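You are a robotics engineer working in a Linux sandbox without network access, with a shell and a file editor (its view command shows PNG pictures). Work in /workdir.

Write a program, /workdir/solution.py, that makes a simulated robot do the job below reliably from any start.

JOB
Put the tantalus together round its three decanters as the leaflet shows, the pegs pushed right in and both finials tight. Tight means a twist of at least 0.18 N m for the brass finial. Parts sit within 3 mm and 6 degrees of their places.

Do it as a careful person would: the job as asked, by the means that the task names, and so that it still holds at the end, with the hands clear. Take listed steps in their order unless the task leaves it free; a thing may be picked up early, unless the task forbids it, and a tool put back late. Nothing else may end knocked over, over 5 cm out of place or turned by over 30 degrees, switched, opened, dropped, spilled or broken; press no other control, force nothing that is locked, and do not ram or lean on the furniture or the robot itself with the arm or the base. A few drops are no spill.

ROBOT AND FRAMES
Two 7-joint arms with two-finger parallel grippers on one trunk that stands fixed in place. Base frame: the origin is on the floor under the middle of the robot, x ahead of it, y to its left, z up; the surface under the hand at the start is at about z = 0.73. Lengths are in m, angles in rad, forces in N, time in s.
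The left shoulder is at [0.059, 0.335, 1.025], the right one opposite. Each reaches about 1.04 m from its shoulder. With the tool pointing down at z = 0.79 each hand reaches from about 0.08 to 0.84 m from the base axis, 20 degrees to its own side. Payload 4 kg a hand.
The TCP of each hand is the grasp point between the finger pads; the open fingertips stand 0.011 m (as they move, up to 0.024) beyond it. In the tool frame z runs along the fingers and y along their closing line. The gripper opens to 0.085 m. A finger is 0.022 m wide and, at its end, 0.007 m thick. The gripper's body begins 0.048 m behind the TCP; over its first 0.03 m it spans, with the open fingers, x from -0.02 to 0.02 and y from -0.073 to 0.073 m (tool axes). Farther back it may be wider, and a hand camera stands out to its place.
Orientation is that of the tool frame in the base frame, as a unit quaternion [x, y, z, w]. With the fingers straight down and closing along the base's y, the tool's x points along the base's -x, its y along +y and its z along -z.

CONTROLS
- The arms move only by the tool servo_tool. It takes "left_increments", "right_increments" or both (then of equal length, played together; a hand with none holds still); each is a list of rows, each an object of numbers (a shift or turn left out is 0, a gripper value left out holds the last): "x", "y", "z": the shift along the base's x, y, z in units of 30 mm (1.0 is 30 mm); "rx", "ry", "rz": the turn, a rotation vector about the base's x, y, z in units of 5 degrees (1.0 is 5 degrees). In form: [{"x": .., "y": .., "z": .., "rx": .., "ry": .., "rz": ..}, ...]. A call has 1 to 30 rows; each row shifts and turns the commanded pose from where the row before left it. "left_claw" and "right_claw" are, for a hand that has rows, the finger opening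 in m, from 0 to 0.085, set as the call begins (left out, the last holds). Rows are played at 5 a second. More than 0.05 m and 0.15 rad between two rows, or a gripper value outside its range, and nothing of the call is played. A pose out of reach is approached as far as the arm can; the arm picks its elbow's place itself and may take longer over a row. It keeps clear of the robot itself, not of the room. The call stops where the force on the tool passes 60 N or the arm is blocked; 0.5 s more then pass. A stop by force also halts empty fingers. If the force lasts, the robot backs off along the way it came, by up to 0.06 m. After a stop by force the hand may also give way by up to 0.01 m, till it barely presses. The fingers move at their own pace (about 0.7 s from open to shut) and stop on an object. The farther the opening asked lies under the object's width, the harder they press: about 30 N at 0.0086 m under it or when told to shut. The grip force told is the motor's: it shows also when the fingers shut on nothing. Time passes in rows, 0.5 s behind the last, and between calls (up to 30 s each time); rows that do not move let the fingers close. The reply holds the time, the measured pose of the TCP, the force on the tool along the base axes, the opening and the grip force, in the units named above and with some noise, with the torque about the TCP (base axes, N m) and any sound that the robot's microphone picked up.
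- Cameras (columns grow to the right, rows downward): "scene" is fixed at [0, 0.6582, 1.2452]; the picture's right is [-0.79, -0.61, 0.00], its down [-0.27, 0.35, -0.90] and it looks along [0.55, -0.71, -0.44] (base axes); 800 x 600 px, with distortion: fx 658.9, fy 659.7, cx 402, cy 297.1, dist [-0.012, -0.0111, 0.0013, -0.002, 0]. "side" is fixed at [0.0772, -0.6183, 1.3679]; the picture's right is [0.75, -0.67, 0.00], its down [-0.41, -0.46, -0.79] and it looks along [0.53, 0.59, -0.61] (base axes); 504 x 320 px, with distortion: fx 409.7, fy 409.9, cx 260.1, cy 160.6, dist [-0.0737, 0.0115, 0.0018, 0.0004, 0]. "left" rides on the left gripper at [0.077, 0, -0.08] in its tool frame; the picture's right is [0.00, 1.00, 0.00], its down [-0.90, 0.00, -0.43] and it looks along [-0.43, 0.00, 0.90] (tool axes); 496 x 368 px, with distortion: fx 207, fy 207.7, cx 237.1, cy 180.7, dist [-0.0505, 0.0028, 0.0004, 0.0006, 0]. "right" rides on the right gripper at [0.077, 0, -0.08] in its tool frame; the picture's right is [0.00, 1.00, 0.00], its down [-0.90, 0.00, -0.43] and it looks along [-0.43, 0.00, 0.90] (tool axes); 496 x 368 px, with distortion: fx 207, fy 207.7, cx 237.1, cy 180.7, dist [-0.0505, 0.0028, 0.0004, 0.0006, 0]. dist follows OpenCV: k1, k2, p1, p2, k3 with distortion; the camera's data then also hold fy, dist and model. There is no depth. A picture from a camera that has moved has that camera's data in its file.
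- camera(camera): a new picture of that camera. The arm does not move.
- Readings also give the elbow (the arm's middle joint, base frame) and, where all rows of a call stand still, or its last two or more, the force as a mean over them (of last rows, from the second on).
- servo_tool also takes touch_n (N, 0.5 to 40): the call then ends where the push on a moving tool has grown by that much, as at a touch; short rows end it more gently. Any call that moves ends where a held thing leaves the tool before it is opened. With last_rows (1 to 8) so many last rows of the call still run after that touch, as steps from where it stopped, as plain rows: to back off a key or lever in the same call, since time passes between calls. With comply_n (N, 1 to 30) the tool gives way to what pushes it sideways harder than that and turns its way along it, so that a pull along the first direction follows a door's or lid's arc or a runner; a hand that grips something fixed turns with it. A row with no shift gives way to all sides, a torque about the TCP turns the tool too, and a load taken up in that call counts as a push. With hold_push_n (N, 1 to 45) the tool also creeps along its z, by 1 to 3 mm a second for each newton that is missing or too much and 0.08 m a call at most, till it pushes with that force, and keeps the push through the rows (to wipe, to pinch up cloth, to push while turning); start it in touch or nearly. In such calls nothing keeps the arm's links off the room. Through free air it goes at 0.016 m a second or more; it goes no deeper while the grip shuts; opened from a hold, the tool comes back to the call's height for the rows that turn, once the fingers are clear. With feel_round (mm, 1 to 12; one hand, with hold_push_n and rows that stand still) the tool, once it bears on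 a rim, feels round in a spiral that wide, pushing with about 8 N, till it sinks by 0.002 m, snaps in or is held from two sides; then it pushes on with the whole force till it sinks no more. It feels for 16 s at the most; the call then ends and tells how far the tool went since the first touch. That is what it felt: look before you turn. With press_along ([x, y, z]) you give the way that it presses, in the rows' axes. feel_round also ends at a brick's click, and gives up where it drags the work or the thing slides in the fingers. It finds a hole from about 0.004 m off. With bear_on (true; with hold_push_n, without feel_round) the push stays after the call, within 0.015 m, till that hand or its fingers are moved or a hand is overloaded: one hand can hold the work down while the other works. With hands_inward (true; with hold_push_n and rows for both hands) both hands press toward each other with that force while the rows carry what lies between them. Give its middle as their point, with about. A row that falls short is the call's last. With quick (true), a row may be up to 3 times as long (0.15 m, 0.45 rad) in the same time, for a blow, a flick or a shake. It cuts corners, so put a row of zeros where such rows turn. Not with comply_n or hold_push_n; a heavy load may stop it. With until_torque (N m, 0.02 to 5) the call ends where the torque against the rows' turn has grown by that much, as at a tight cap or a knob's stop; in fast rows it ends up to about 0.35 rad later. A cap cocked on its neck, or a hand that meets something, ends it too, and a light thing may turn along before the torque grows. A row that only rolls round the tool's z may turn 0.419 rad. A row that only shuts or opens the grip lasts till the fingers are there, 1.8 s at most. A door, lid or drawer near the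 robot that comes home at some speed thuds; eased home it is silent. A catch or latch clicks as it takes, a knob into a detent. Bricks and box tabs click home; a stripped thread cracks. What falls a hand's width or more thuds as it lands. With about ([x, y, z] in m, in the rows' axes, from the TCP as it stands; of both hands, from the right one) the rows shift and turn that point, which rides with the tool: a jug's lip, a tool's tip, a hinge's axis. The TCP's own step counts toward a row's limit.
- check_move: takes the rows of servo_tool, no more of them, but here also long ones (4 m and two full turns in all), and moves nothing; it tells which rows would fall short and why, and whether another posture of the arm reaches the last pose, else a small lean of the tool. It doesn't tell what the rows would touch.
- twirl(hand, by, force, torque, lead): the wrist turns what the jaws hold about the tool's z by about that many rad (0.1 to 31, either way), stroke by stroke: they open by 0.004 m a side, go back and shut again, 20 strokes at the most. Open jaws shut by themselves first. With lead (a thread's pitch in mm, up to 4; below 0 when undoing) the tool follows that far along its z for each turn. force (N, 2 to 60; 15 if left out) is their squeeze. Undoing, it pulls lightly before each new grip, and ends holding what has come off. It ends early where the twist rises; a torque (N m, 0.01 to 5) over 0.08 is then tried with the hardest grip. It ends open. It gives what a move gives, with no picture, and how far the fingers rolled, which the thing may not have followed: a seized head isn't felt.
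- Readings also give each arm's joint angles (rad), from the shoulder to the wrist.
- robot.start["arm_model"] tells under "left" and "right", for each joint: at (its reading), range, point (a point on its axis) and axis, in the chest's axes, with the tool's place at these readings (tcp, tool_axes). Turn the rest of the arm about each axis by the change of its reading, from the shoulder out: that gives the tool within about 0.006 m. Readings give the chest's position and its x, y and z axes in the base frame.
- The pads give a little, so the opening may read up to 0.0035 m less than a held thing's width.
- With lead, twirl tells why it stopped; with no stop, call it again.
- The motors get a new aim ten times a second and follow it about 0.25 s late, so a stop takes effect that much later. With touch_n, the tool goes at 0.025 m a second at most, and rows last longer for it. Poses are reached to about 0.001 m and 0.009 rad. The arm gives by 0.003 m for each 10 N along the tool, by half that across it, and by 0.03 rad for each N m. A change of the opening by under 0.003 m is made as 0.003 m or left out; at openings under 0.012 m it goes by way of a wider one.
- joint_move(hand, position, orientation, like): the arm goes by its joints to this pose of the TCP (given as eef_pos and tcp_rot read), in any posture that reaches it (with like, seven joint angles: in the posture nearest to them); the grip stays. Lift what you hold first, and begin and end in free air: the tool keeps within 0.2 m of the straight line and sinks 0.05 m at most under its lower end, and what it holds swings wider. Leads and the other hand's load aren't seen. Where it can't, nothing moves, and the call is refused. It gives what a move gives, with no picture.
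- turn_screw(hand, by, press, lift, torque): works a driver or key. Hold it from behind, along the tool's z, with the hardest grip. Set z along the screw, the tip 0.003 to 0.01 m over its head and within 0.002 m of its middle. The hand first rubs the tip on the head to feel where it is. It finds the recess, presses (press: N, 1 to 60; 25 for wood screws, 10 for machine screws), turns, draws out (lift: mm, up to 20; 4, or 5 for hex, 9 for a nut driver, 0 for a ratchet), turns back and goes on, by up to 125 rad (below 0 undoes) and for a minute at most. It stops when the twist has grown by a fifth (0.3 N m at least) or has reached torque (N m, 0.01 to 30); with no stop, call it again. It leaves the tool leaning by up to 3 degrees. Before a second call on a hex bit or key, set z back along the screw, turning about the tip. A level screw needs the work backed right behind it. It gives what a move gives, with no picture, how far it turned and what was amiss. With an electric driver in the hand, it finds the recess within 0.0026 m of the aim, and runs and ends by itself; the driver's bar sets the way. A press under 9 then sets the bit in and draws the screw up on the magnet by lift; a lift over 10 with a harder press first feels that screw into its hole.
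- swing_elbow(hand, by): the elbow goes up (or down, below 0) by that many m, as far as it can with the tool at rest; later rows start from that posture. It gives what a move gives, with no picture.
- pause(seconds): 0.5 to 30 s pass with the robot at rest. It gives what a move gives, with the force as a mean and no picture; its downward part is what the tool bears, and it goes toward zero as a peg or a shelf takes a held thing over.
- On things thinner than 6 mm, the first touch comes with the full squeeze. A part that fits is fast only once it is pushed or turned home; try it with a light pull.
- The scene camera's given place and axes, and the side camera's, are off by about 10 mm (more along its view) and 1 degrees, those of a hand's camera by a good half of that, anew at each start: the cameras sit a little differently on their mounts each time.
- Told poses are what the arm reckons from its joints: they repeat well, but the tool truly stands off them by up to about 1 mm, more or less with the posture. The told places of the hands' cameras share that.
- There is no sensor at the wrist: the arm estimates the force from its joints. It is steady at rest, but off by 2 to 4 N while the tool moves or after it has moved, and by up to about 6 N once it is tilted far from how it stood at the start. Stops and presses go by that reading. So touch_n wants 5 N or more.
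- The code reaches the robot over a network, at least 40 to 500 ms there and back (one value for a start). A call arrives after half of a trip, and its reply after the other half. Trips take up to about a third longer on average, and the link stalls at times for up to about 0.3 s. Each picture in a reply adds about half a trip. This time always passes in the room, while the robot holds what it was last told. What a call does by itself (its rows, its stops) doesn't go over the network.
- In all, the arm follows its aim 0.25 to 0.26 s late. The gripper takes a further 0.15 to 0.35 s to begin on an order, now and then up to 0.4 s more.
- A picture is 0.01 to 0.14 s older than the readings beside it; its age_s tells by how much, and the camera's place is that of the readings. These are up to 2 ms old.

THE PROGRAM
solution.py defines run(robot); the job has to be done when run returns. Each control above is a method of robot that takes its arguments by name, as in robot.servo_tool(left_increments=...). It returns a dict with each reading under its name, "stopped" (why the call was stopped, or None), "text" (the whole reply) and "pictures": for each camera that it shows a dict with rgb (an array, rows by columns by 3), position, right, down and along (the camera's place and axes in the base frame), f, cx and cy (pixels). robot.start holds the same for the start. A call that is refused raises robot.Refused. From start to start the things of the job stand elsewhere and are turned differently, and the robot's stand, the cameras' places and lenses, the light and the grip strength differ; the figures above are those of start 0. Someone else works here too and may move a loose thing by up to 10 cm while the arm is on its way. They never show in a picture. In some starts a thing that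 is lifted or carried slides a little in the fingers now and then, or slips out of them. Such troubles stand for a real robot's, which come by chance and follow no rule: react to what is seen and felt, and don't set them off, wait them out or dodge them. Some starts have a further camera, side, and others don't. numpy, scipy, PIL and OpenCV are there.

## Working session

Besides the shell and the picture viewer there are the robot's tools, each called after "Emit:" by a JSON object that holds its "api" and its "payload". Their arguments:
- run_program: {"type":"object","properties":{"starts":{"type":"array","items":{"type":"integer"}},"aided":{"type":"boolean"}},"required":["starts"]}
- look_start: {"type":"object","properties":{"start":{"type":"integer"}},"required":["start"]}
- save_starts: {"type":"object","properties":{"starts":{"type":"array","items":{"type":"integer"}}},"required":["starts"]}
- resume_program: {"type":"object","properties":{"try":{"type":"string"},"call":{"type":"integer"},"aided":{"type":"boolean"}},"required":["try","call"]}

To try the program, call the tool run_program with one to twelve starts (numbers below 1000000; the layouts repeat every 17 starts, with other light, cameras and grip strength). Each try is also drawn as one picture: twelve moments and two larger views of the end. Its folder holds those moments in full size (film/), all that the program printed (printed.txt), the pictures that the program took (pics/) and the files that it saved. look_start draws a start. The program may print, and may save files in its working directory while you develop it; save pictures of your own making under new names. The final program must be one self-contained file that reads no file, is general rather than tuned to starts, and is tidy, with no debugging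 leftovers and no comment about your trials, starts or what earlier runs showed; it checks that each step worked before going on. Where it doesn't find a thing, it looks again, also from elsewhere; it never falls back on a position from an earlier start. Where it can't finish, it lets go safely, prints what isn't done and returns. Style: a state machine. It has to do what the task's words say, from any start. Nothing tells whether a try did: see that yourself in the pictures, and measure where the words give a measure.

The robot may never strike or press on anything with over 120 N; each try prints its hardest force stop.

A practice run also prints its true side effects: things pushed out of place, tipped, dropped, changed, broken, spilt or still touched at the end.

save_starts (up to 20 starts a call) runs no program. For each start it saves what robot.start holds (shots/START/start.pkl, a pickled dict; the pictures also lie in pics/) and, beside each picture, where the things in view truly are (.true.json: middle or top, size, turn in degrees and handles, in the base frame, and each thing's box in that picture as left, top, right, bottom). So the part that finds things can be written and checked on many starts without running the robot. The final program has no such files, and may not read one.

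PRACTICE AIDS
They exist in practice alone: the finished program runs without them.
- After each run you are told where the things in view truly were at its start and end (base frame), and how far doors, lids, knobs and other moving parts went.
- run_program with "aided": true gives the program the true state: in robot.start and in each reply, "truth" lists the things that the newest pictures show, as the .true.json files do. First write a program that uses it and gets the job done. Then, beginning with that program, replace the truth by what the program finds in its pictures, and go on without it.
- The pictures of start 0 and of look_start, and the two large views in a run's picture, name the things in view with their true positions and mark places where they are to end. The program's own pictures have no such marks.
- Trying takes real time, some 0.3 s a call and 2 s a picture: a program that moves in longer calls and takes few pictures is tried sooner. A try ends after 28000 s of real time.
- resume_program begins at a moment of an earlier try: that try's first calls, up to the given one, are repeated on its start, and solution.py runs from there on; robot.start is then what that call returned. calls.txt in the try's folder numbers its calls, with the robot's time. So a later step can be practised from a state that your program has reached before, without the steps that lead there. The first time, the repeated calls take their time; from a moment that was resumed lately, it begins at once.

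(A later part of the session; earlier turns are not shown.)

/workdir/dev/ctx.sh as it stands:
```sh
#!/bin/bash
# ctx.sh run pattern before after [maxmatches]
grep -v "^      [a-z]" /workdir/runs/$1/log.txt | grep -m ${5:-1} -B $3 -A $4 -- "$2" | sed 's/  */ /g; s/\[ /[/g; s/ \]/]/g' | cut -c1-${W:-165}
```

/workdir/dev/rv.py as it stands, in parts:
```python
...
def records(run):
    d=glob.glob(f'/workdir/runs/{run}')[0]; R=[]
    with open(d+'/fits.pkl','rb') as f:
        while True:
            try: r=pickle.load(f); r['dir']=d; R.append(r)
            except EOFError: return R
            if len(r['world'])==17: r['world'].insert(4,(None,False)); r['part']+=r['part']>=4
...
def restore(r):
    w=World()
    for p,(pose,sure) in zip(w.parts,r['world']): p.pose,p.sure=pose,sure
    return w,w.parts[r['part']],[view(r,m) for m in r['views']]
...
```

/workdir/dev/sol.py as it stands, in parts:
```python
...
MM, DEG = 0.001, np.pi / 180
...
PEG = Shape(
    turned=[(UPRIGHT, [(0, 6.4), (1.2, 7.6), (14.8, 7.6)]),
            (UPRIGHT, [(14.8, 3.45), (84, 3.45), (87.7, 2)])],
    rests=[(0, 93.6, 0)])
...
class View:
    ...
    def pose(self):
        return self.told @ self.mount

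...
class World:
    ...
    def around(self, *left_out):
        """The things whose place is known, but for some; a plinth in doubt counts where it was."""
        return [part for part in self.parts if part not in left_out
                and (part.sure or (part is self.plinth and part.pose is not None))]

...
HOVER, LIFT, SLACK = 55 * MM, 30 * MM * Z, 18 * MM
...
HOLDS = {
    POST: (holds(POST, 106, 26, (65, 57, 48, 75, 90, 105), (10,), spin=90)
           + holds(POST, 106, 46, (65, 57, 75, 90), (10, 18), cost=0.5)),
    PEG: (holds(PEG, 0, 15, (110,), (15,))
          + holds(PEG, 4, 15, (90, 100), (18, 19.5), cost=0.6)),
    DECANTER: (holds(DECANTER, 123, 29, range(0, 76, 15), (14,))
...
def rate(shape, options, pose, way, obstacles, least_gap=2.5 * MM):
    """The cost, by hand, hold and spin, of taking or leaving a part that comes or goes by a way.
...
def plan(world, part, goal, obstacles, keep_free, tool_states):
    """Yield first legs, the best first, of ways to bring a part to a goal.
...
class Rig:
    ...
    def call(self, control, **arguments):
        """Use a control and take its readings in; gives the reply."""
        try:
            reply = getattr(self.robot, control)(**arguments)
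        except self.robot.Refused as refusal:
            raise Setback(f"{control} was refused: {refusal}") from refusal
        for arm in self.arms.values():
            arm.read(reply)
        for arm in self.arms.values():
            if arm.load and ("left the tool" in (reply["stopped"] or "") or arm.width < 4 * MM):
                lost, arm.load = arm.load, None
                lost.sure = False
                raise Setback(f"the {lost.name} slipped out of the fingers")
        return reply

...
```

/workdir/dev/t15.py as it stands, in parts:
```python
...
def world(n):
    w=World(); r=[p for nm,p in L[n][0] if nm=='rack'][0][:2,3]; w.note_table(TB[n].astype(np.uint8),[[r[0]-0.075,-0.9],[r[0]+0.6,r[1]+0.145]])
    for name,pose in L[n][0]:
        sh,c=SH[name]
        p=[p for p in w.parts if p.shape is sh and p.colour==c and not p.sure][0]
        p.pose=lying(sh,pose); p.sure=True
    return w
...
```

```bash
cd /workdir; sed -n 125,185p src/d_paths.py
```

```text
    ends = np.array([start, goal])
    least_leeway = min(leeway(hand, start) - 0.02, 0)

    def room(states):
        tools = to_poses(states)
        return np.minimum(gaps(spheres, tools, obstacles), headroom(spheres, tools))

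    end_gaps = room(ends) - 1.5 * MM

    def allowed(states):
        away = stride(states[:, None] - ends)
        lane = np.maximum(end_gaps, BERTH / 2) + 0.2 * (away - 0.15).clip(0)
        wanted = np.minimum(end_gaps + 0.2 * away, lane).min(1).clip(max=BERTH)
        fine = leeway(hand, states) >= least_leeway
        if fine.any():
            fine[fine] = room(states[fine]) >= wanted[fine]
        return fine

    def joined(a, b):
        states = np.linspace(a, b, int(stride(b - a) / (12 * MM)) + 3)
        return allowed(states[2::5]).all() and allowed(states).all()

    if joined(*ends):
        return ends
    if not allowed(ends[1:]).all():
        return None
    nodes = waypoints(hand, *ends)
    if bounds is not None:
        nodes[:, :2] = nodes[:, :2].clip(np.minimum(bounds[0], ends[:, :2].min(0) - BERTH),
                                         np.maximum(bounds[1], ends[:, :2].max(0) + BERTH))
    nodes = nodes[allowed(nodes)]
    for way in (1, -1) if end_gaps[0] <= end_gaps[1] else (-1, 1):
        path = link_up(np.vstack([ends[::way], nodes]), joined)
        if path is not None:
            return path[::way]
    return None


def link_up(nodes, joined):
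    """A short chain of joined states from the first of some to the second, or None."""
    steps = nodes[:, None] - nodes
    costs = np.hypot(norm(steps[..., :3], axis=-1), 0.25 * norm(steps[..., 3:], axis=-1)) + 0.1
    np.fill_diagonal(costs, 0)
    spent, came_from = {0: 0.0}, {}
    offers = np.full(costs.shape, np.inf)
    offers[0, 2:] = costs[0, 2:] + 1.3 * costs[2:, 1]
    for _ in range(800):
        i, j = np.unravel_index(offers.argmin(), offers.shape)
        if np.isinf(offers[i, j]):
            break
        offers[i, j] = np.inf
        if joined(nodes[i], nodes[j]):
            spent[j], came_from[j] = spent[i] + costs[i, j], i
            offers[j] = spent[j] + costs[j] + 1.3 * costs[:, 1]
            offers[:, list(spent)] = np.inf
            if j == 1:
                chain = [1]
                while chain[0]:
                    chain.insert(0, came_from[chain[0]])
                return nodes[chain]
    return None
```

```bash
cd /workdir && grep -n "^ *130[2-6] " runs/037_start109/calls.txt | cut -c1-200; grep -H "slipped" runs/02[1-9]*/printed.txt runs/03*/printed.txt | sed 's/runs\///; s/\/printed.txt//; s/ slipped out of the fingers//; s/_start/\//; s/: the / /' | tr '\n' ';' ; echo; ls runs | grep -c "^02[1-9]\|^03"; ls runs/037_start109/film
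```

```text
1302:1302 2173.4 s servo_tool
1303:1303 2173.7 s check_move
1304:1304 2175.7 s servo_tool
1305:1305 2177.9 s servo_tool
1306:1306 2178.2 s check_move
021/14:recover green stopper;021/15:finials finial;021/15:finials finial;022/20:stoppers blue stopper;022/20:finials finial;022/23:finials finial;022/23:recover finial;022/25:decanters blue decanter;022/25:finials finial;023/33:decanters blue decanter;023/40:decanters green decanter;023/40:bar bar;024/21:posts post;024/26:pegs peg;024/29:pegs peg;024/32:pegs peg;024/37:stoppers green stopper;025/19:decanters green decanter;025/19:stoppers green stopper;025/26:pegs red stopper;025/26:decanters blue decanter;025/39:recover finial;026/42:make_room bar;027/48:decanters blue decanter;027/49:finials finial;027/50:bar bar;027/50:finials finial;028/56:posts post;028/56:posts post;028/60:move_plinth blue decanter;028/60:decanters green decanter;028/62:bar bar;029/60:pegs red stopper;031/109:posts post;031/109:finials finial;031/112:make_room bar;031/114:make_room bar;031/115:finials finial;035/107:pegs peg;035/115:make_room bar;035/115:stoppers blue stopper;036/81:make_room bar;036/81:bar bar;037/109:finials finial;037/69:move_plinth finial;
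102
00_0s.png
01_98s.png
02_241s.png
03_373s.png
04_710s.png
05_1079s.png
06_1480s.png
07_2016s.png
08_2750s.png
09_3212s.png
10_3759s.png
11_4296s.png
```

View /workdir/runs/037_start109/film.png

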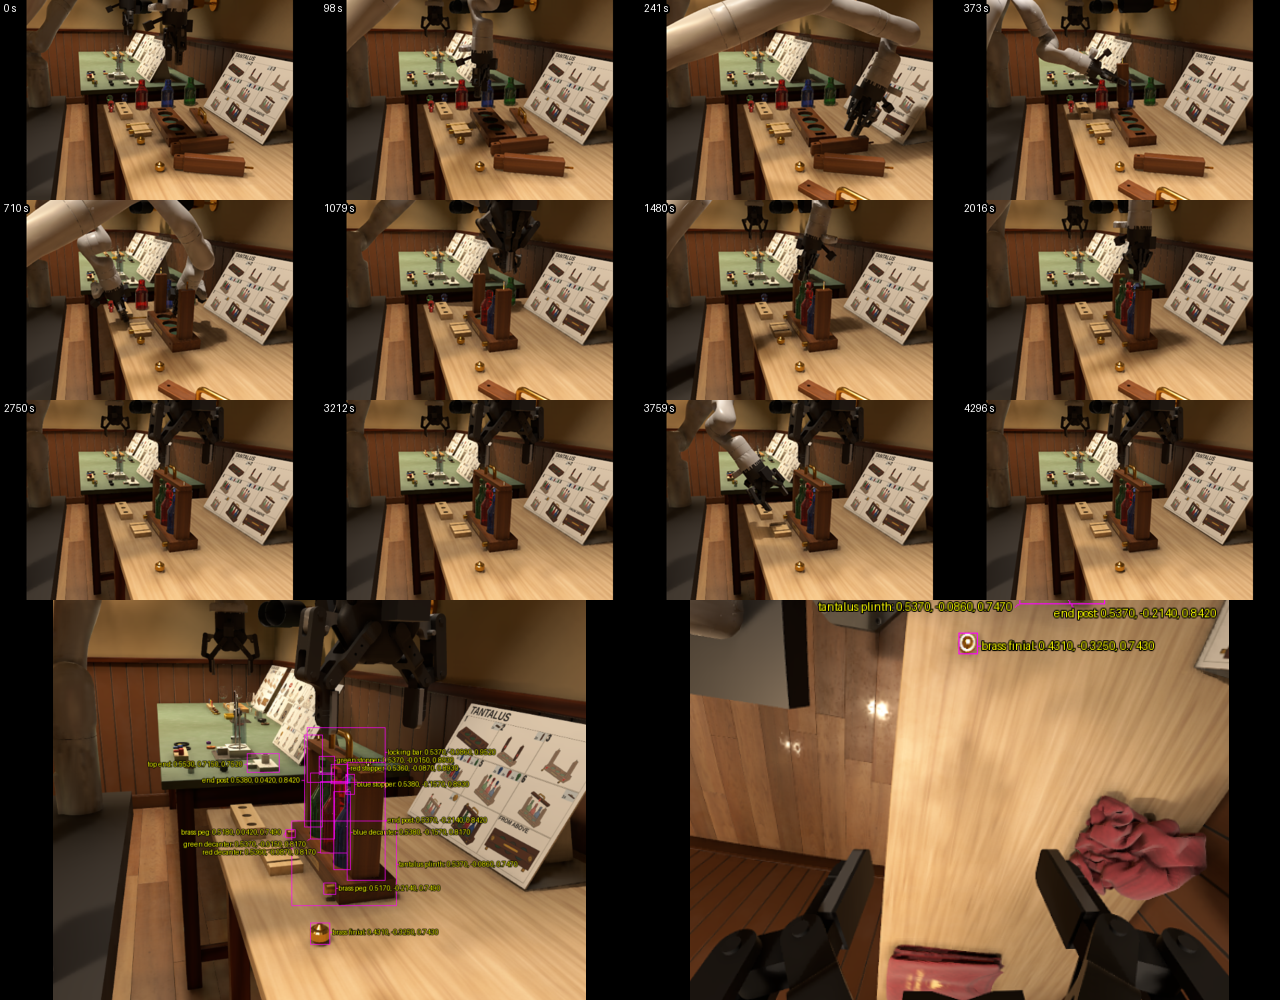

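```bash
cd /workdir && for r in 036_start69 035_start103 030_start103 027_start52 026_start35; do echo "$r: $(cat runs/$r/printed.txt | tr '\n' ';' | cut -c1-250)"; done; cd dev; for r in 037_start52 037_start69; do grep -n "SETBACK\| take \|MOVE_PLINTH\|fit plinth\|PEGS\|INJECT" ../runs/$r/log.txt | sed 's/  */ /g' | cut -d: -f2- | cut -c1-130 | sed -n '1,/DECANTERS/p' | awk '/decanter/ && /take/ && !/stop/ {exit} {print}' | grep -v "MOVE_PLINTH\|PEGS\|fit plinth.* x[1-9] d \[-*0\.[0-9]* -*0\.[0-9]* " | head -42; echo; done
```

```text
036_start69: move_plinth: the red stopper is not where it was;stoppers: the red stopper is not seen in its place;survey: not found: red stopper;survey: not found: red stopper;survey: not found: red stopper;survey: not found: red stopper;survey: not found: red sto
035_start103: The tantalus is together.;time 2442 calls 1315 cpu 114 mem 215;
030_start103: finials: the finial does not go in;The tantalus is together.;
027_start52: decanters: the left wrist has folded over on the way;The tantalus is together.;time 2389 calls 1123 cpu 93 mem 227;
026_start35: move_plinth: the hands don't get at the peg;The tantalus is together.;time 2188 calls 1061 cpu 118 mem 210;
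 78 178 take bar right [805. -19. 789. -28. -0. 90.] -> [ 591. -692. 789. -28. -0. 120.] stop
 105 230 take post right [ 679. -250. 763. 0. 0. 180.] -> [701. 70. 843. 0. 90. 171.] 
 141 291 fit plinth q 0.95 x1 d [ 1.5 -0.8 0. 0. 0. -0.2] err [ 2.3 -0.9 -0.1] tilt 0/0 yaw -99.1/-99.0
 142 291 take post right [ 622. -356. 762. -0. 25. 23.] -> [ 663. -184. 847. -0. -65. 351.] 
 162 338 fit plinth q 0.97 x1 d [ 1.3 -1.7 0. 0. 0. 0.2] err [ 3.6 -2.7 -0.1] tilt 0/0 yaw -98.9/-99.0
 166 343 fit plinth q 0.98 x2 d [ 0.1 0.1 0. 0. 0. -0. ] err [ 3.7 -2.6 -0.1] tilt 0/0 yaw -98.9/-99.0
 181 367 fit plinth q 0.97 x1 d [ 0.2 0.3 0. 0. 0. -0.1] err [ 3.9 -2.3 -0.1] tilt 0/0 yaw -99.0/-99.0
 182 367 take finial right [ 579. -149. 757. 0. 0. 315.] -> [ 595. -360. 757. 0. 0. 315.] stop
 209 416 take red stopper right [566. 9. 778. 0. 0. 255.] -> [ 685. -360. 778. 0. 0. 255.] stop
 237 470 fit plinth q 0.89 x1 d [-3.1 1.7 0. 0. 0. 0.3] err [ 0.8 -0.7 -0.1] tilt 0/0 yaw -98.7/-99.0
 245 490 fit plinth q 0.87 x1 d [ 1.7 -0.7 0. 0. 0. -0.1] err [ 1. -1.1 -0.1] tilt 0/0 yaw -87.2/-87.0
 245 490 SETBACK the hands don't get at the peg
 278 559 SETBACK the hands don't get at the peg
 358 708 take peg left [487. -88. 761. 0. -20. -0.] -> [552. 35. 763. 15. -20. -0.] 
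 586 1065 fit plinth q 0.94 x1 d [-3.7 1.3 0. 0. 0. -0.3] err [-0.2 -0.2 -0.1] tilt 0/0 yaw -87.6/-88.0
 615 1123 take green stopper right [ 463. -196. 778. 0. 0. 180.] -> [ 520. -405. 778. 0. 0. 180.] stop
 646 1174 take peg left [488. -32. 761. -0. -20. -0.] -> [ 540. -208. 764. -0. -20. 3.] 
 661 1199 fit plinth q 0.87 x1 d [ 0.2 -0.8 0. 0. 0. -0. ] err [ 0.3 -1.2 -0.1] tilt 0/0 yaw -86.7/-87.0
 669 1214 fit plinth q 0.90 x1 d [-0.6 1.4 0. 0. 0. -0.1] err [-0.3 -0.1 -0.1] tilt 0/0 yaw -87.4/-87.0
 698 1263 fit plinth q 0.98 x1 d [-1.5 -1.2 0. 0. 0. -1. ] err [ 0.2 -1.1 -0.1] tilt 0/0 yaw -88.3/-88.0
 698 1263 SETBACK the peg is not seen in its place
 718 1310 fit plinth q 0.84 x4 d [ 0.8 -1.6 0. 0. 0. -0.7] err [ 1. -1.7 -0.1] tilt 0/0 yaw -89.0/-89.0
 794 1449 take peg left [ 519. -209. 756. 0. -4. 7.] -> [631. 150. 756. 0. -4. 180.] stop
 824 1520 take peg left [630. 147. 756. 0. -6. 2.] -> [ 540. -206. 767. -0. -10. 1.] 
 850 1573 fit plinth q 0.97 x2 d [ 0. -0.1 0. 0. 0. 0. ] err [-0.2 -0.1 -0.1] tilt 0/0 yaw -89.5/-89.0
 855 1580 fit plinth q 0.97 x3 d [ 0. -0.1 0. 0. 0. 0. ] err [-0.2 -0.3 -0.1] tilt 0/0 yaw -89.4/-89.0
 860 1586 fit plinth q 0.96 x4 d [ 0. 0.1 0. 0. 0. -0.1] err [-0.2 -0.1 -0.1] tilt 0/0 yaw -89.5/-89.0
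 902 1669 fit plinth q 0.95 x1 d [ 0.5 1.1 0. 0. 0. -1.3] err [-0.1 -0.7 -0.1] tilt 0/0 yaw -91.3/-91.0

 75 180 take bar right [805. -19. 789. -28. -0. 90.] -> [ 606. -632. 789. -28. -0. 120.] stop
 105 239 take post right [ 679. -250. 763. 0. 0. 181.] -> [701. 70. 843. 0. 90. 171.] 
 132 291 fit plinth q 0.88 x1 d [ 0.2 -0.2 0. 0. 0. 0.2] err [ 1. -1.1 -0.1] tilt 0/0 yaw -98.6/-99.0
 133 291 take post right [ 622. -356. 762. -0. 25. 23.] -> [ 663. -183. 847. 0. -65. 351.] 
 153 341 fit plinth q 0.87 x1 d [-1.5 1.4 0. 0. 0. -0.2] err [-0.5 0.3 -0.1] tilt 0/0 yaw -98.8/-99.0
 158 349 fit plinth q 0.95 x2 d [ 0.1 -0.1 0. 0. 0. -0. ] err [-0.3 0.3 -0.1] tilt 0/0 yaw -98.8/-99.0
 163 356 fit plinth q 0.96 x3 d [ 0. -0. 0. 0. 0. -0.] err [-0.3 0.2 -0.1] tilt 0/0 yaw -98.8/-99.0
 168 363 fit plinth q 0.97 x4 d [ 0.1 0. 0. 0. 0. -0. ] err [-0.3 0.3 -0.1] tilt 0/0 yaw -98.8/-99.0
 184 389 take finial right [ 579. -149. 757. 0. 0. 315.] -> [ 550. -360. 757. 0. 0. 315.] stop
 200 421 SETBACK the finial slipped out of the fingers
 233 486 take red stopper right [567. 9. 778. 0. 0. 255.] -> [ 550. -360. 778. 0. 0. 255.] stop
 262 542 SETBACK the hands don't get at the peg
 292 603 SETBACK the hands don't get at the peg
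 383 781 SETBACK the hands don't get at the peg
 417 848 SETBACK the hands don't get at the peg
 492 984 SETBACK the hands don't get at the peg
 584 1166 take peg right [496. -89. 765. 0. 0. 180.] -> [ 621. -408. 756. 0. -4. 240.] stop
 614 1227 fit plinth q 0.88 x1 d [ 0. -0.4 0. 0. 0. 0.1] err [ 0.7 -0.5 -0.1] tilt 0/0 yaw -98.7/-99.0
 627 1258 take peg left [487. -32. 761. -0. -20. -0.] -> [547. 37. 763. 15. -20. 1.] 
 696 1393 fit plinth q 0.95 x1 d [-1.6 0.7 0. 0. 0. 0.4] err [-0. -0.1 -0.1] tilt 0/0 yaw -84.5/-85.0
 701 1403 take green stopper right [ 464. -196. 778. 0. -0. 195.] -> [ 520. -435. 778. 0. 0. 195.] stop
 726 1446 take peg right [ 622. -410. 758. -0. -4. 240.] -> [ 517. -251. 758. 0. -4. 150.] stop
 756 1503 take peg left [ 515. -250. 756. 0. -6. -30.] -> [ 567. -211. 767. -15. -10. 7.] 
 831 1642 fit plinth q 0.91 x1 d [ 8.7 -3.5 0. 0. 0. -5.6] err [-0.3 -0.3 -0.1] tilt 0/0 yaw -84.1/-84.0
 856 1694 fit plinth q 0.94 x1 d [-2.5 -0. 0. 0. 0. -0.4] err [-0.8 -0.3 -0.1] tilt 0/0 yaw -84.4/-84.0
```

```bash
cd /workdir/dev && cat t15.py | head -20; sed -n 84,100p hook.py | cut -c1-260; cat > t114.py <<'E'
from rv import *
import t15, sol
for run,n in (('037_start69',262),('037_start52',245)):
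    R=records(run); r=[q for q in R if q['n']<=n][-1]
    w0,p,V=restore(r); p.pose=r['pose']
    w=t15.world(1)
    for a,b in zip(w.parts,w0.parts): a.pose,a.sure=b.pose,b.sure
    T={t['name']:t for t in r['truth']}
    print(run,'rest',(w.peg_rest.pose[:3,3]/MM).round(1),np.arctan2(w.peg_rest.pose[1,0],w.peg_rest.pose[0,0])/DEG,[( (q.centre/MM).round(1),q.pose[:3,2].round(3)) for q in w.pegs])
    print('true rest',(t15.world(1).peg_rest.pose[:3,3]/MM).round(1))
    for peg in w.pegs:
        f=rate(PEG,HOLDS[PEG],peg.pose,LIFT,w.around(peg),1.5*MM)
        print(f.min(-1).round(1), len(list(plan(w,peg,None,w.around(peg),[],[np.zeros(6)]*2))))
E
python3 t114.py
```

```text
from maps import *
L=pickle.load(open('layouts.pkl','rb')); TB=pickle.load(open('tables.pkl','rb'))
SH['peg rest']=(PEG_REST,'seam'); SH['rack']=(RACK,'seam')
def world(n):
    w=World(); r=[p for nm,p in L[n][0] if nm=='rack'][0][:2,3]; w.note_table(TB[n].astype(np.uint8),[[r[0]-0.075,-0.9],[r[0]+0.6,r[1]+0.145]])
    for name,pose in L[n][0]:
        sh,c=SH[name]
        p=[p for p in w.parts if p.shape is sh and p.colour==c and not p.sure][0]
        p.pose=lying(sh,pose); p.sure=True
    return w
if __name__=='__main__':
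  print(len(BACKSTOPS))
  for n in range(17):
    w=world(n); S=leaflet(w); t=time.time()
    try: P=work_pose(w,S)
    except Setback as e: print(n,e); continue
    fx=w.fixtures
    print(n,w.plinth.pose[:2,3],(between(w.plinth.pose,P)/MD)[[0,1,5]],round(time.time()-t,1),[(round(float(T[0][0]),2),T[0][1],len(T)) for T in (teams(s,P,fx) for s in S['pegs'])])
    J = _JOB[0]
    pickle.dump(dict(n=J.robot.n, kind=kind, part=world.parts.index(part), prior=prior, pose=pose, quality=quality, views=[v.meta for v in views], mounts={h: a.mount.copy() for h, a in J.arms.items()}, lights=dict(J.lights), world=[(p.pose, p.sure) for p in wo
_follow_up = World.follow_up
def _logged_follow_up(self, part, views, near=LEVEL, far=LEVEL):
    pose, q = _follow_up(self, part, views, near, far); R = _JOB[0].robot
    held = [a for a in _JOB[0].arms.values() if a.load is part]
    _record('follow', part, part.pose, pose, q, views, self, (near, far))
    R.log(f"fit {part.name}{' held' if held else ''} q {q:.2f} x{len(views)} d {between(part.pose @ shift(part.shape.middle), pose @ shift(part.shape.middle)) / _MD}", _err(R, part, pose))
    return pose, q
World.follow_up = _logged_follow_up
_follow_load = World.follow_load
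def _logged_follow_load(self, part, view, taken_at):
    pose = _follow_load(self, part, view, taken_at); R = _JOB[0].robot
    _record('load', part, part.pose, pose, 1, [view], self, taken_at)
    R.log(f"fit {part.name} held q 1.00 x1 d {between(part.pose @ shift(part.shape.middle), pose @ shift(part.shape.middle)) / _MD}", _err(R, part, pose))
    return pose
World.follow_load = _logged_follow_load
037_start69 rest [537.8 -60.6 730. ] -179.88965544521983 [(array([536.2, -32.3, 746.6]), array([1.  , 0.  , 0.01])), (array([536.3, -88.1, 746. ]), array([1.  , 0.01, 0.  ]))]
true rest [538. -60. 730.]
[[1.4 1.4 inf inf inf inf inf inf inf inf]
 [2.  2.  inf inf inf inf inf inf inf inf]] 0
[[1.1 1.1 inf inf inf inf inf inf inf inf]
 [inf inf inf inf inf inf inf inf inf inf]] 0
037_start52 rest [538.  -60.5 730. ] -179.9738338310011 [(array([536.3, -88.4, 746.7]), array([ 1., -0.,  0.])), (array([535.9, -32.3, 747. ]), array([ 1.  , -0.01,  0.  ]))]
true rest [538. -60. 730.]
[[1.1 1.1 inf inf inf inf inf inf inf inf]
 [inf inf inf inf inf inf inf inf inf inf]] 0
[[1.4 1.4 inf inf inf inf inf inf inf inf]
 [1.9 1.9 inf inf inf inf inf inf inf inf]] 0
```

```bash
cd /workdir/dev && W=150 bash ctx.sh 037_start52 "SETBACK the peg is not seen" 48 0; W=150 bash ctx.sh 037_start52 "take peg left .487" 0 260 | grep -v " F \[" | head -60
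```

```text
 632 1152 go r [520 -405 808 0 0 180] n3 4s twist 205/189 bend 0.71 q [0.044, 0.677, 0.318, 1.772, -0.297, 0.738, 0.433]
 632 1152 put_down 
 637 1159 lower F [-2. 0.2 0.4]
 640 1165 -> [-0. 0.3 0.1 -0.3 0.2 0.1] F [-1.2 -1.1 1.1]
 643 1169 fit green stopper q 0.91 x1 d [-0.1 0. 0. 0. 0. 0.] err [0.8 -0.8 0.] tilt 0/0
 643 1169 PEGS cpu 100
 645 1174 go r [430 -469 1050 0 0 280] n2 5s twist 300/300 bend 1.33 q [-0.365, 0.218, -0.007, 1.595, 0.009, 1.328, 2.103]
 646 1174 take peg left [488. -32. 761. -0. -20. -0.] -> [540. -208. 764. -0. -20. 3.] 
 648 1179 go l [468 -32 813 0 -20 0] n2 5s twist 89/76 bend 0.53 q [0.681, 0.728, -0.295, 1.742, 0.845, 0.634, 1.581]
 649 1179 fit peg q 0.71 x1 d [-4.5 0.3 -0. -0. -0. 0.2] err [11. -0.1 -3.8] tilt 90/109
 652 1185 fit peg q 0.66 x2 d [1.4 -0.1 0. -0. 0. 0.1] err [12.5 -0.3 -3.8] tilt 90/109
 658 1196 -> w 15.6 F [-0.5 -0.1 -3.3]
 660 1199 go l [478 -211 763 0 -20 3] n3 4s twist 88/77 bend 0.88 q [0.904, 1.096, -0.333, 1.086, 0.757, 0.956, 1.604]
 661 1199 fit plinth q 0.87 x1 d [0.2 -0.8 0. 0. 0. -0.] err [0.3 -1.2 -0.1] tilt 0/0 yaw -86.7/-87.0
 661 1199 back_up 
 663 1205 go r [697 -238 814 -30 0 183] n3 6s twist 204/201 bend 1.23 q [-0.061, 1.073, 0.093, 0.976, -0.632, 1.264, 0.414]
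 665 1211 -> [684 -211 767 -30 1 183] F [1.1 -1.1 1.4]
 665 1211 feed 
 665 1211 line_up 
 666 1211 fit peg held q 1.00 x1 d [0. -0.4 -12. 0. -0.2 -0.5] err [12.4 -0.1 -15.3] tilt 89/110
 666 1211 fit plinth q 0.87 x1 d [-0.1 -0.2 0. 0. 0. -0.5] err [0.3 -1.4 -0.1] tilt 0/0 yaw -87.2/-87.0
 668 1214 go l [476 -212 776 0 -19 3] n2 4s twist 87/76 bend 0.91 q [0.897, 1.08, -0.347, 1.072, 0.742, 0.986, 1.627]
 669 1214 fit peg held q 1.00 x1 d [-0. -0.1 -0.1 0. -0.1 -0.3] err [11.5 -0.1 -15.8] tilt 90/109
 669 1214 fit plinth q 0.90 x1 d [-0.6 1.4 0. 0. 0. -0.1] err [-0.3 -0.1 -0.1] tilt 0/0 yaw -87.4/-87.0
 672 1218 fit peg held q 1.00 x1 d [-0.1 0. -0.1 0. -0.1 -0.3] err [11.2 0.1 -15.6] tilt 90/109
 672 1218 fit plinth q 0.88 x2 d [-0. 0.1 0. 0. 0. -0.1] err [-0.3 0. -0.1] tilt 0/0 yaw -87.4/-87.0
 677 1225 fit peg held q 1.00 x1 d [0. -0. -0. -0. 0.1 -0.2] err [11.2 0.3 -16.] tilt 90/109
 677 1225 fit plinth q 0.84 x3 d [0. 0. 0. 0. 0. 0.1] err [-0.3 0.1 -0.1] tilt 0/0 yaw -87.4/-87.0
 683 1234 push 62.0 lim 18
 684 1236 l [5.9 -0.1 -0.2] F [-1.3 0.6 -1.7] | r [0. 0. 0.] F [1.2 -0.8 1.6]
 685 1239 l [5.9 0.8 0.8] F [-2.4 0.1 -1.1] | r [0. 0. 0.] F [1.2 -0.8 1.6]
 686 1241 l [5.9 0.1 -0.7] F [-1. 0.9 -1.4] | r [0. 0. 0.] F [1.2 -0.8 1.5]
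 687 1243 l [6.3 0.4 -0.1] F [-1.3 0.7 -1.9] | r [0. 0. 0.] F [1.2 -0.8 1.6]
 688 1245 l [5.7 0.2 0.3] F [-1.2 1. -1.1] | r [0. 0. 0.] F [1.1 -0.8 1.6]
 689 1247 l [6.4 0.4 -0.1] F [-2.6 0.7 -2.4] | r [0. 0. 0.] F [1. -0.8 1.6]
 690 1249 l [5.9 -0.2 0.2] F [-1.1 0.1 -2.7] | r [0. 0.1 0.] F [1. -0.8 1.6]
 691 1251 l [5. 0.4 -0.5] F [-3. 1.1 -2.2] | r [0. 0. 0.] F [1.2 -0.8 1.5]
 692 1253 l [3. -0.6 -0.9] F [-6.2 0.1 -3.6] | r [1. 0.1 0.4] F [3.2 -0.3 1.4]
 693 1255 l [1.8 0.5 0.2] F [-9.5 -0.1 -4.1] | r [1.5 0.2 -0.1] F [5.8 0.9 2.]
 694 1257 l [1.1 0.6 -1.2] F [-12.3 -0.4 -4.5] | r [-1. -0.2 0.4] F [8.3 1.7 1.9]
 695 1259 l [13.5 2.2 6.8] F [-2.7 0. -3.] | r [-3.1 -0.6 -0.2] F [3.4 0.8 2.1]
 695 1259 -> gone 68.2 2
 695 1259 push -6.2 lim 22
 695 1259 -> gone 0.0 0
 698 1263 measure 
 698 1263 fit plinth q 0.98 x1 d [-1.5 -1.2 0. 0. 0. -1.] err [0.2 -1.1 -0.1] tilt 0/0 yaw -88.3/-88.0
 698 1263 fit peg q 0.00 x1 d [-0.2 0.2 0.1 -0. 0. 0.1] err [109.3 9.2 13.6] tilt 90/86
 698 1263 -> out inf
 698 1263 SETBACK the peg is not seen in its place
 358 708 take peg left [487. -88. 761. 0. -20. -0.] -> [552. 35. 763. 15. -20. -0.] 
 360 714 go l [468 -87 812 0 -20 0] n2 5s twist 87/76 bend 0.64 q [0.789, 0.794, -0.255, 1.58, 0.754, 0.716, 1.627]
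 361 714 fit peg q 0.81 x1 d [-0.9 -0. -0. -0. -0. 0.4] err [0.3 0. 0.7] tilt 90/90
 366 722 fit peg q 0.78 x2 d [-0.5 0.1 -0.1 -0. 0. 0.1] err [-0.2 0.1 0.7] tilt 90/90
 373 735 go l [490 32 763 15 -20 0] n3 3s twist 87/81 bend 0.72 q [0.775, 0.862, -0.129, 1.674, 0.829, 0.766, 1.63]
 374 735 back_up 
 376 741 go r [705 -2 814 -30 0 179] n4 7s twist 181/178 bend 1.06 q [0.295, 1.11, 0.086, 0.888, -0.665, 1.08, 0.016]
 378 747 feed 
 378 747 line_up 
 379 747 fit peg held q 1.00 x1 d [-0.1 -0.3 0. 0. -0.3 -0.4] err [-0.2 -0.2 -0.3] tilt 90/90
 383 752 fit peg held q 1.00 x1 d [-0. -0.4 0.3 0. -0.2 -0.9] err [-0.7 -0.7 -0.1] tilt 89/90
 388 758 fit peg held q 1.00 x1 d [-0.1 0.6 -0.1 -0. 0.4 0.7] err [-0. 0.1 0.] tilt 90/89
 393 765 fit peg held q 1.00 x1 d [-0. 0.1 0.2 -0. 0.1 -0.] err [-0.7 0.1 -0.] tilt 90/90
 400 776 push 62.0 lim 18
 410 797 -> gone 9.4 20
 412 798 line_up 
 413 798 fit peg held q 1.00 x1 d [-0.1 -0.2 -0.9 -0. 1.3 -0.4] err [1.3 -0.8 0.] tilt 91/90
 418 805 fit peg held q 1.00 x1 d [-0.1 0.2 0.4 -0. -0.9 0.1] err [0.9 -0.4 0.2] tilt 89/91
 423 812 fit peg held q 1.00 x1 d [-0.2 0.5 -0.3 0. 0.2 0.7] err [1.2 -0.1 -0.1] tilt 90/89
 428 818 fit peg held q 1.00 x1 d [-0.1 -0.1 -0.1 -0. 0. -0.1] err [1.1 -0.4 -0.1] tilt 90/89
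 436 831 push 62.0 lim 18
 448 856 -> gone 6.9 21
 450 857 line_up 
 451 857 fit peg held q 1.00 x1 d [-0.1 0.4 -0.9 0. 0.9 0.5] err [3.4 0.1 -1.] tilt 91/89
 456 864 fit peg held q 1.00 x1 d [-0. -0.4 0.1 -0. -0.3 -0.7] err [3.3 0.1 -0.] tilt 90/90
 461 871 fit peg held q 1.00 x1 d [-0.1 0.6 0.2 0. -0.1 0.5] err [4.1 0.4 -1.] tilt 90/89
 469 883 push 62.0 lim 18
 479 903 -> gone 4.7 20
 481 905 line_up 
 482 905 fit peg held q 1.00 x1 d [-0.1 0. -0.8 -0. 0.7 0.3] err [3.4 -0.2 -0.7] tilt 91/88
 484 908 go l [478 33 764 15 -22 -2] n2 3s twist 91/87 bend 0.67 q [0.81, 0.841, -0.117, 1.744, 0.904, 0.723, 1.55]
 489 914 fit peg held q 1.00 x1 d [-0.1 -0. 0.1 0. -0.2 -0.] err [4.2 -0. -0.6] tilt 90/89
 494 921 fit peg held q 1.00 x1 d [0. -0.3 0.1 -0. 0.1 -0.4] err [4.4 -0. -1.1] tilt 90/89
 498 927 push 62.0 lim 18
 507 946 -> gone 13.4 21
 509 947 line_up 
 510 947 fit peg held q 1.00 x1 d [0.2 0.4 -2.7 -0. 0.5 -0.2] err [4.3 0.3 -2.1] tilt 90/87
 512 951 go l [476 36 765 15 -22 1] n2 4s twist 93/89 bend 0.71 q [0.824, 0.843, -0.105, 1.735, 0.874, 0.747, 1.525]
 517 957 fit peg held q 1.00 x1 d [0.1 0.3 -0.2 -0.1 0.9 0.4] err [4.2 0.2 -2.5] tilt 91/88
 522 963 fit peg held q 1.00 x1 d [-0. 0.1 0.4 0. -0.5 0.3] err [4.5 0.4 -1.9] tilt 90/89
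 525 967 fit peg held q 1.00 x1 d [-0. -0.1 -0. -0. 0.1 -0.1] err [5. 0.1 -1.8] tilt 90/88
 533 979 push 62.0 lim 18
 542 998 -> gone 13.6 19
 544 999 line_up 
 545 999 fit peg held q 1.00 x1 d [0.1 0.9 -2.9 0.1 -1.5 -0.1] err [5.5 0.9 -3.9] tilt 88/88
 547 1003 go l [468 36 769 15 -21 0] n2 3s twist 91/87 bend 0.70 q [0.82, 0.827, -0.112, 1.747, 0.848, 0.744, 1.55]
 552 1008 fit peg held q 1.00 x1 d [0. -0.1 -0. -0. 0.3 0.] err [4.9 1.6 -4.] tilt 91/85
 555 1012 fit peg held q 1.00 x1 d [0. -0.2 -0.1 -0. 0.2 -0.3] err [5.4 0.6 -4.6] tilt 90/86
 557 1015 go l [471 43 768 15 -22 -1] n2 3s twist 92/88 bend 0.67 q [0.819, 0.817, -0.098, 1.778, 0.881, 0.71, 1.538]
 562 1020 fit peg held q 1.00 x1 d [-0. -0. 0. 0. -0.1 -0.3] err [5.3 1.1 -4.1] tilt 90/86
 570 1033 push 62.0 lim 18
 583 1060 -> gone 63.0 7
 583 1060 push -1.0 lim 22
 583 1060 -> gone 0.0 0
 586 1065 measure 
 586 1065 fit plinth q 0.94 x1 d [-3.7 1.3 0. 0. 0. -0.3] err [-0.2 -0.2 -0.1] tilt 0/0 yaw -87.6/-88.0
 586 1065 fit peg q 0.62 x1 d [-3. -0.4 -2.1 0. -0.4 -0.3] err [1.8 -0.3 -1.6] tilt 90/90
 586 1065 -> out 20.0
 586 1065 drive_home 
 592 1077 push 32.0 lim 22
```

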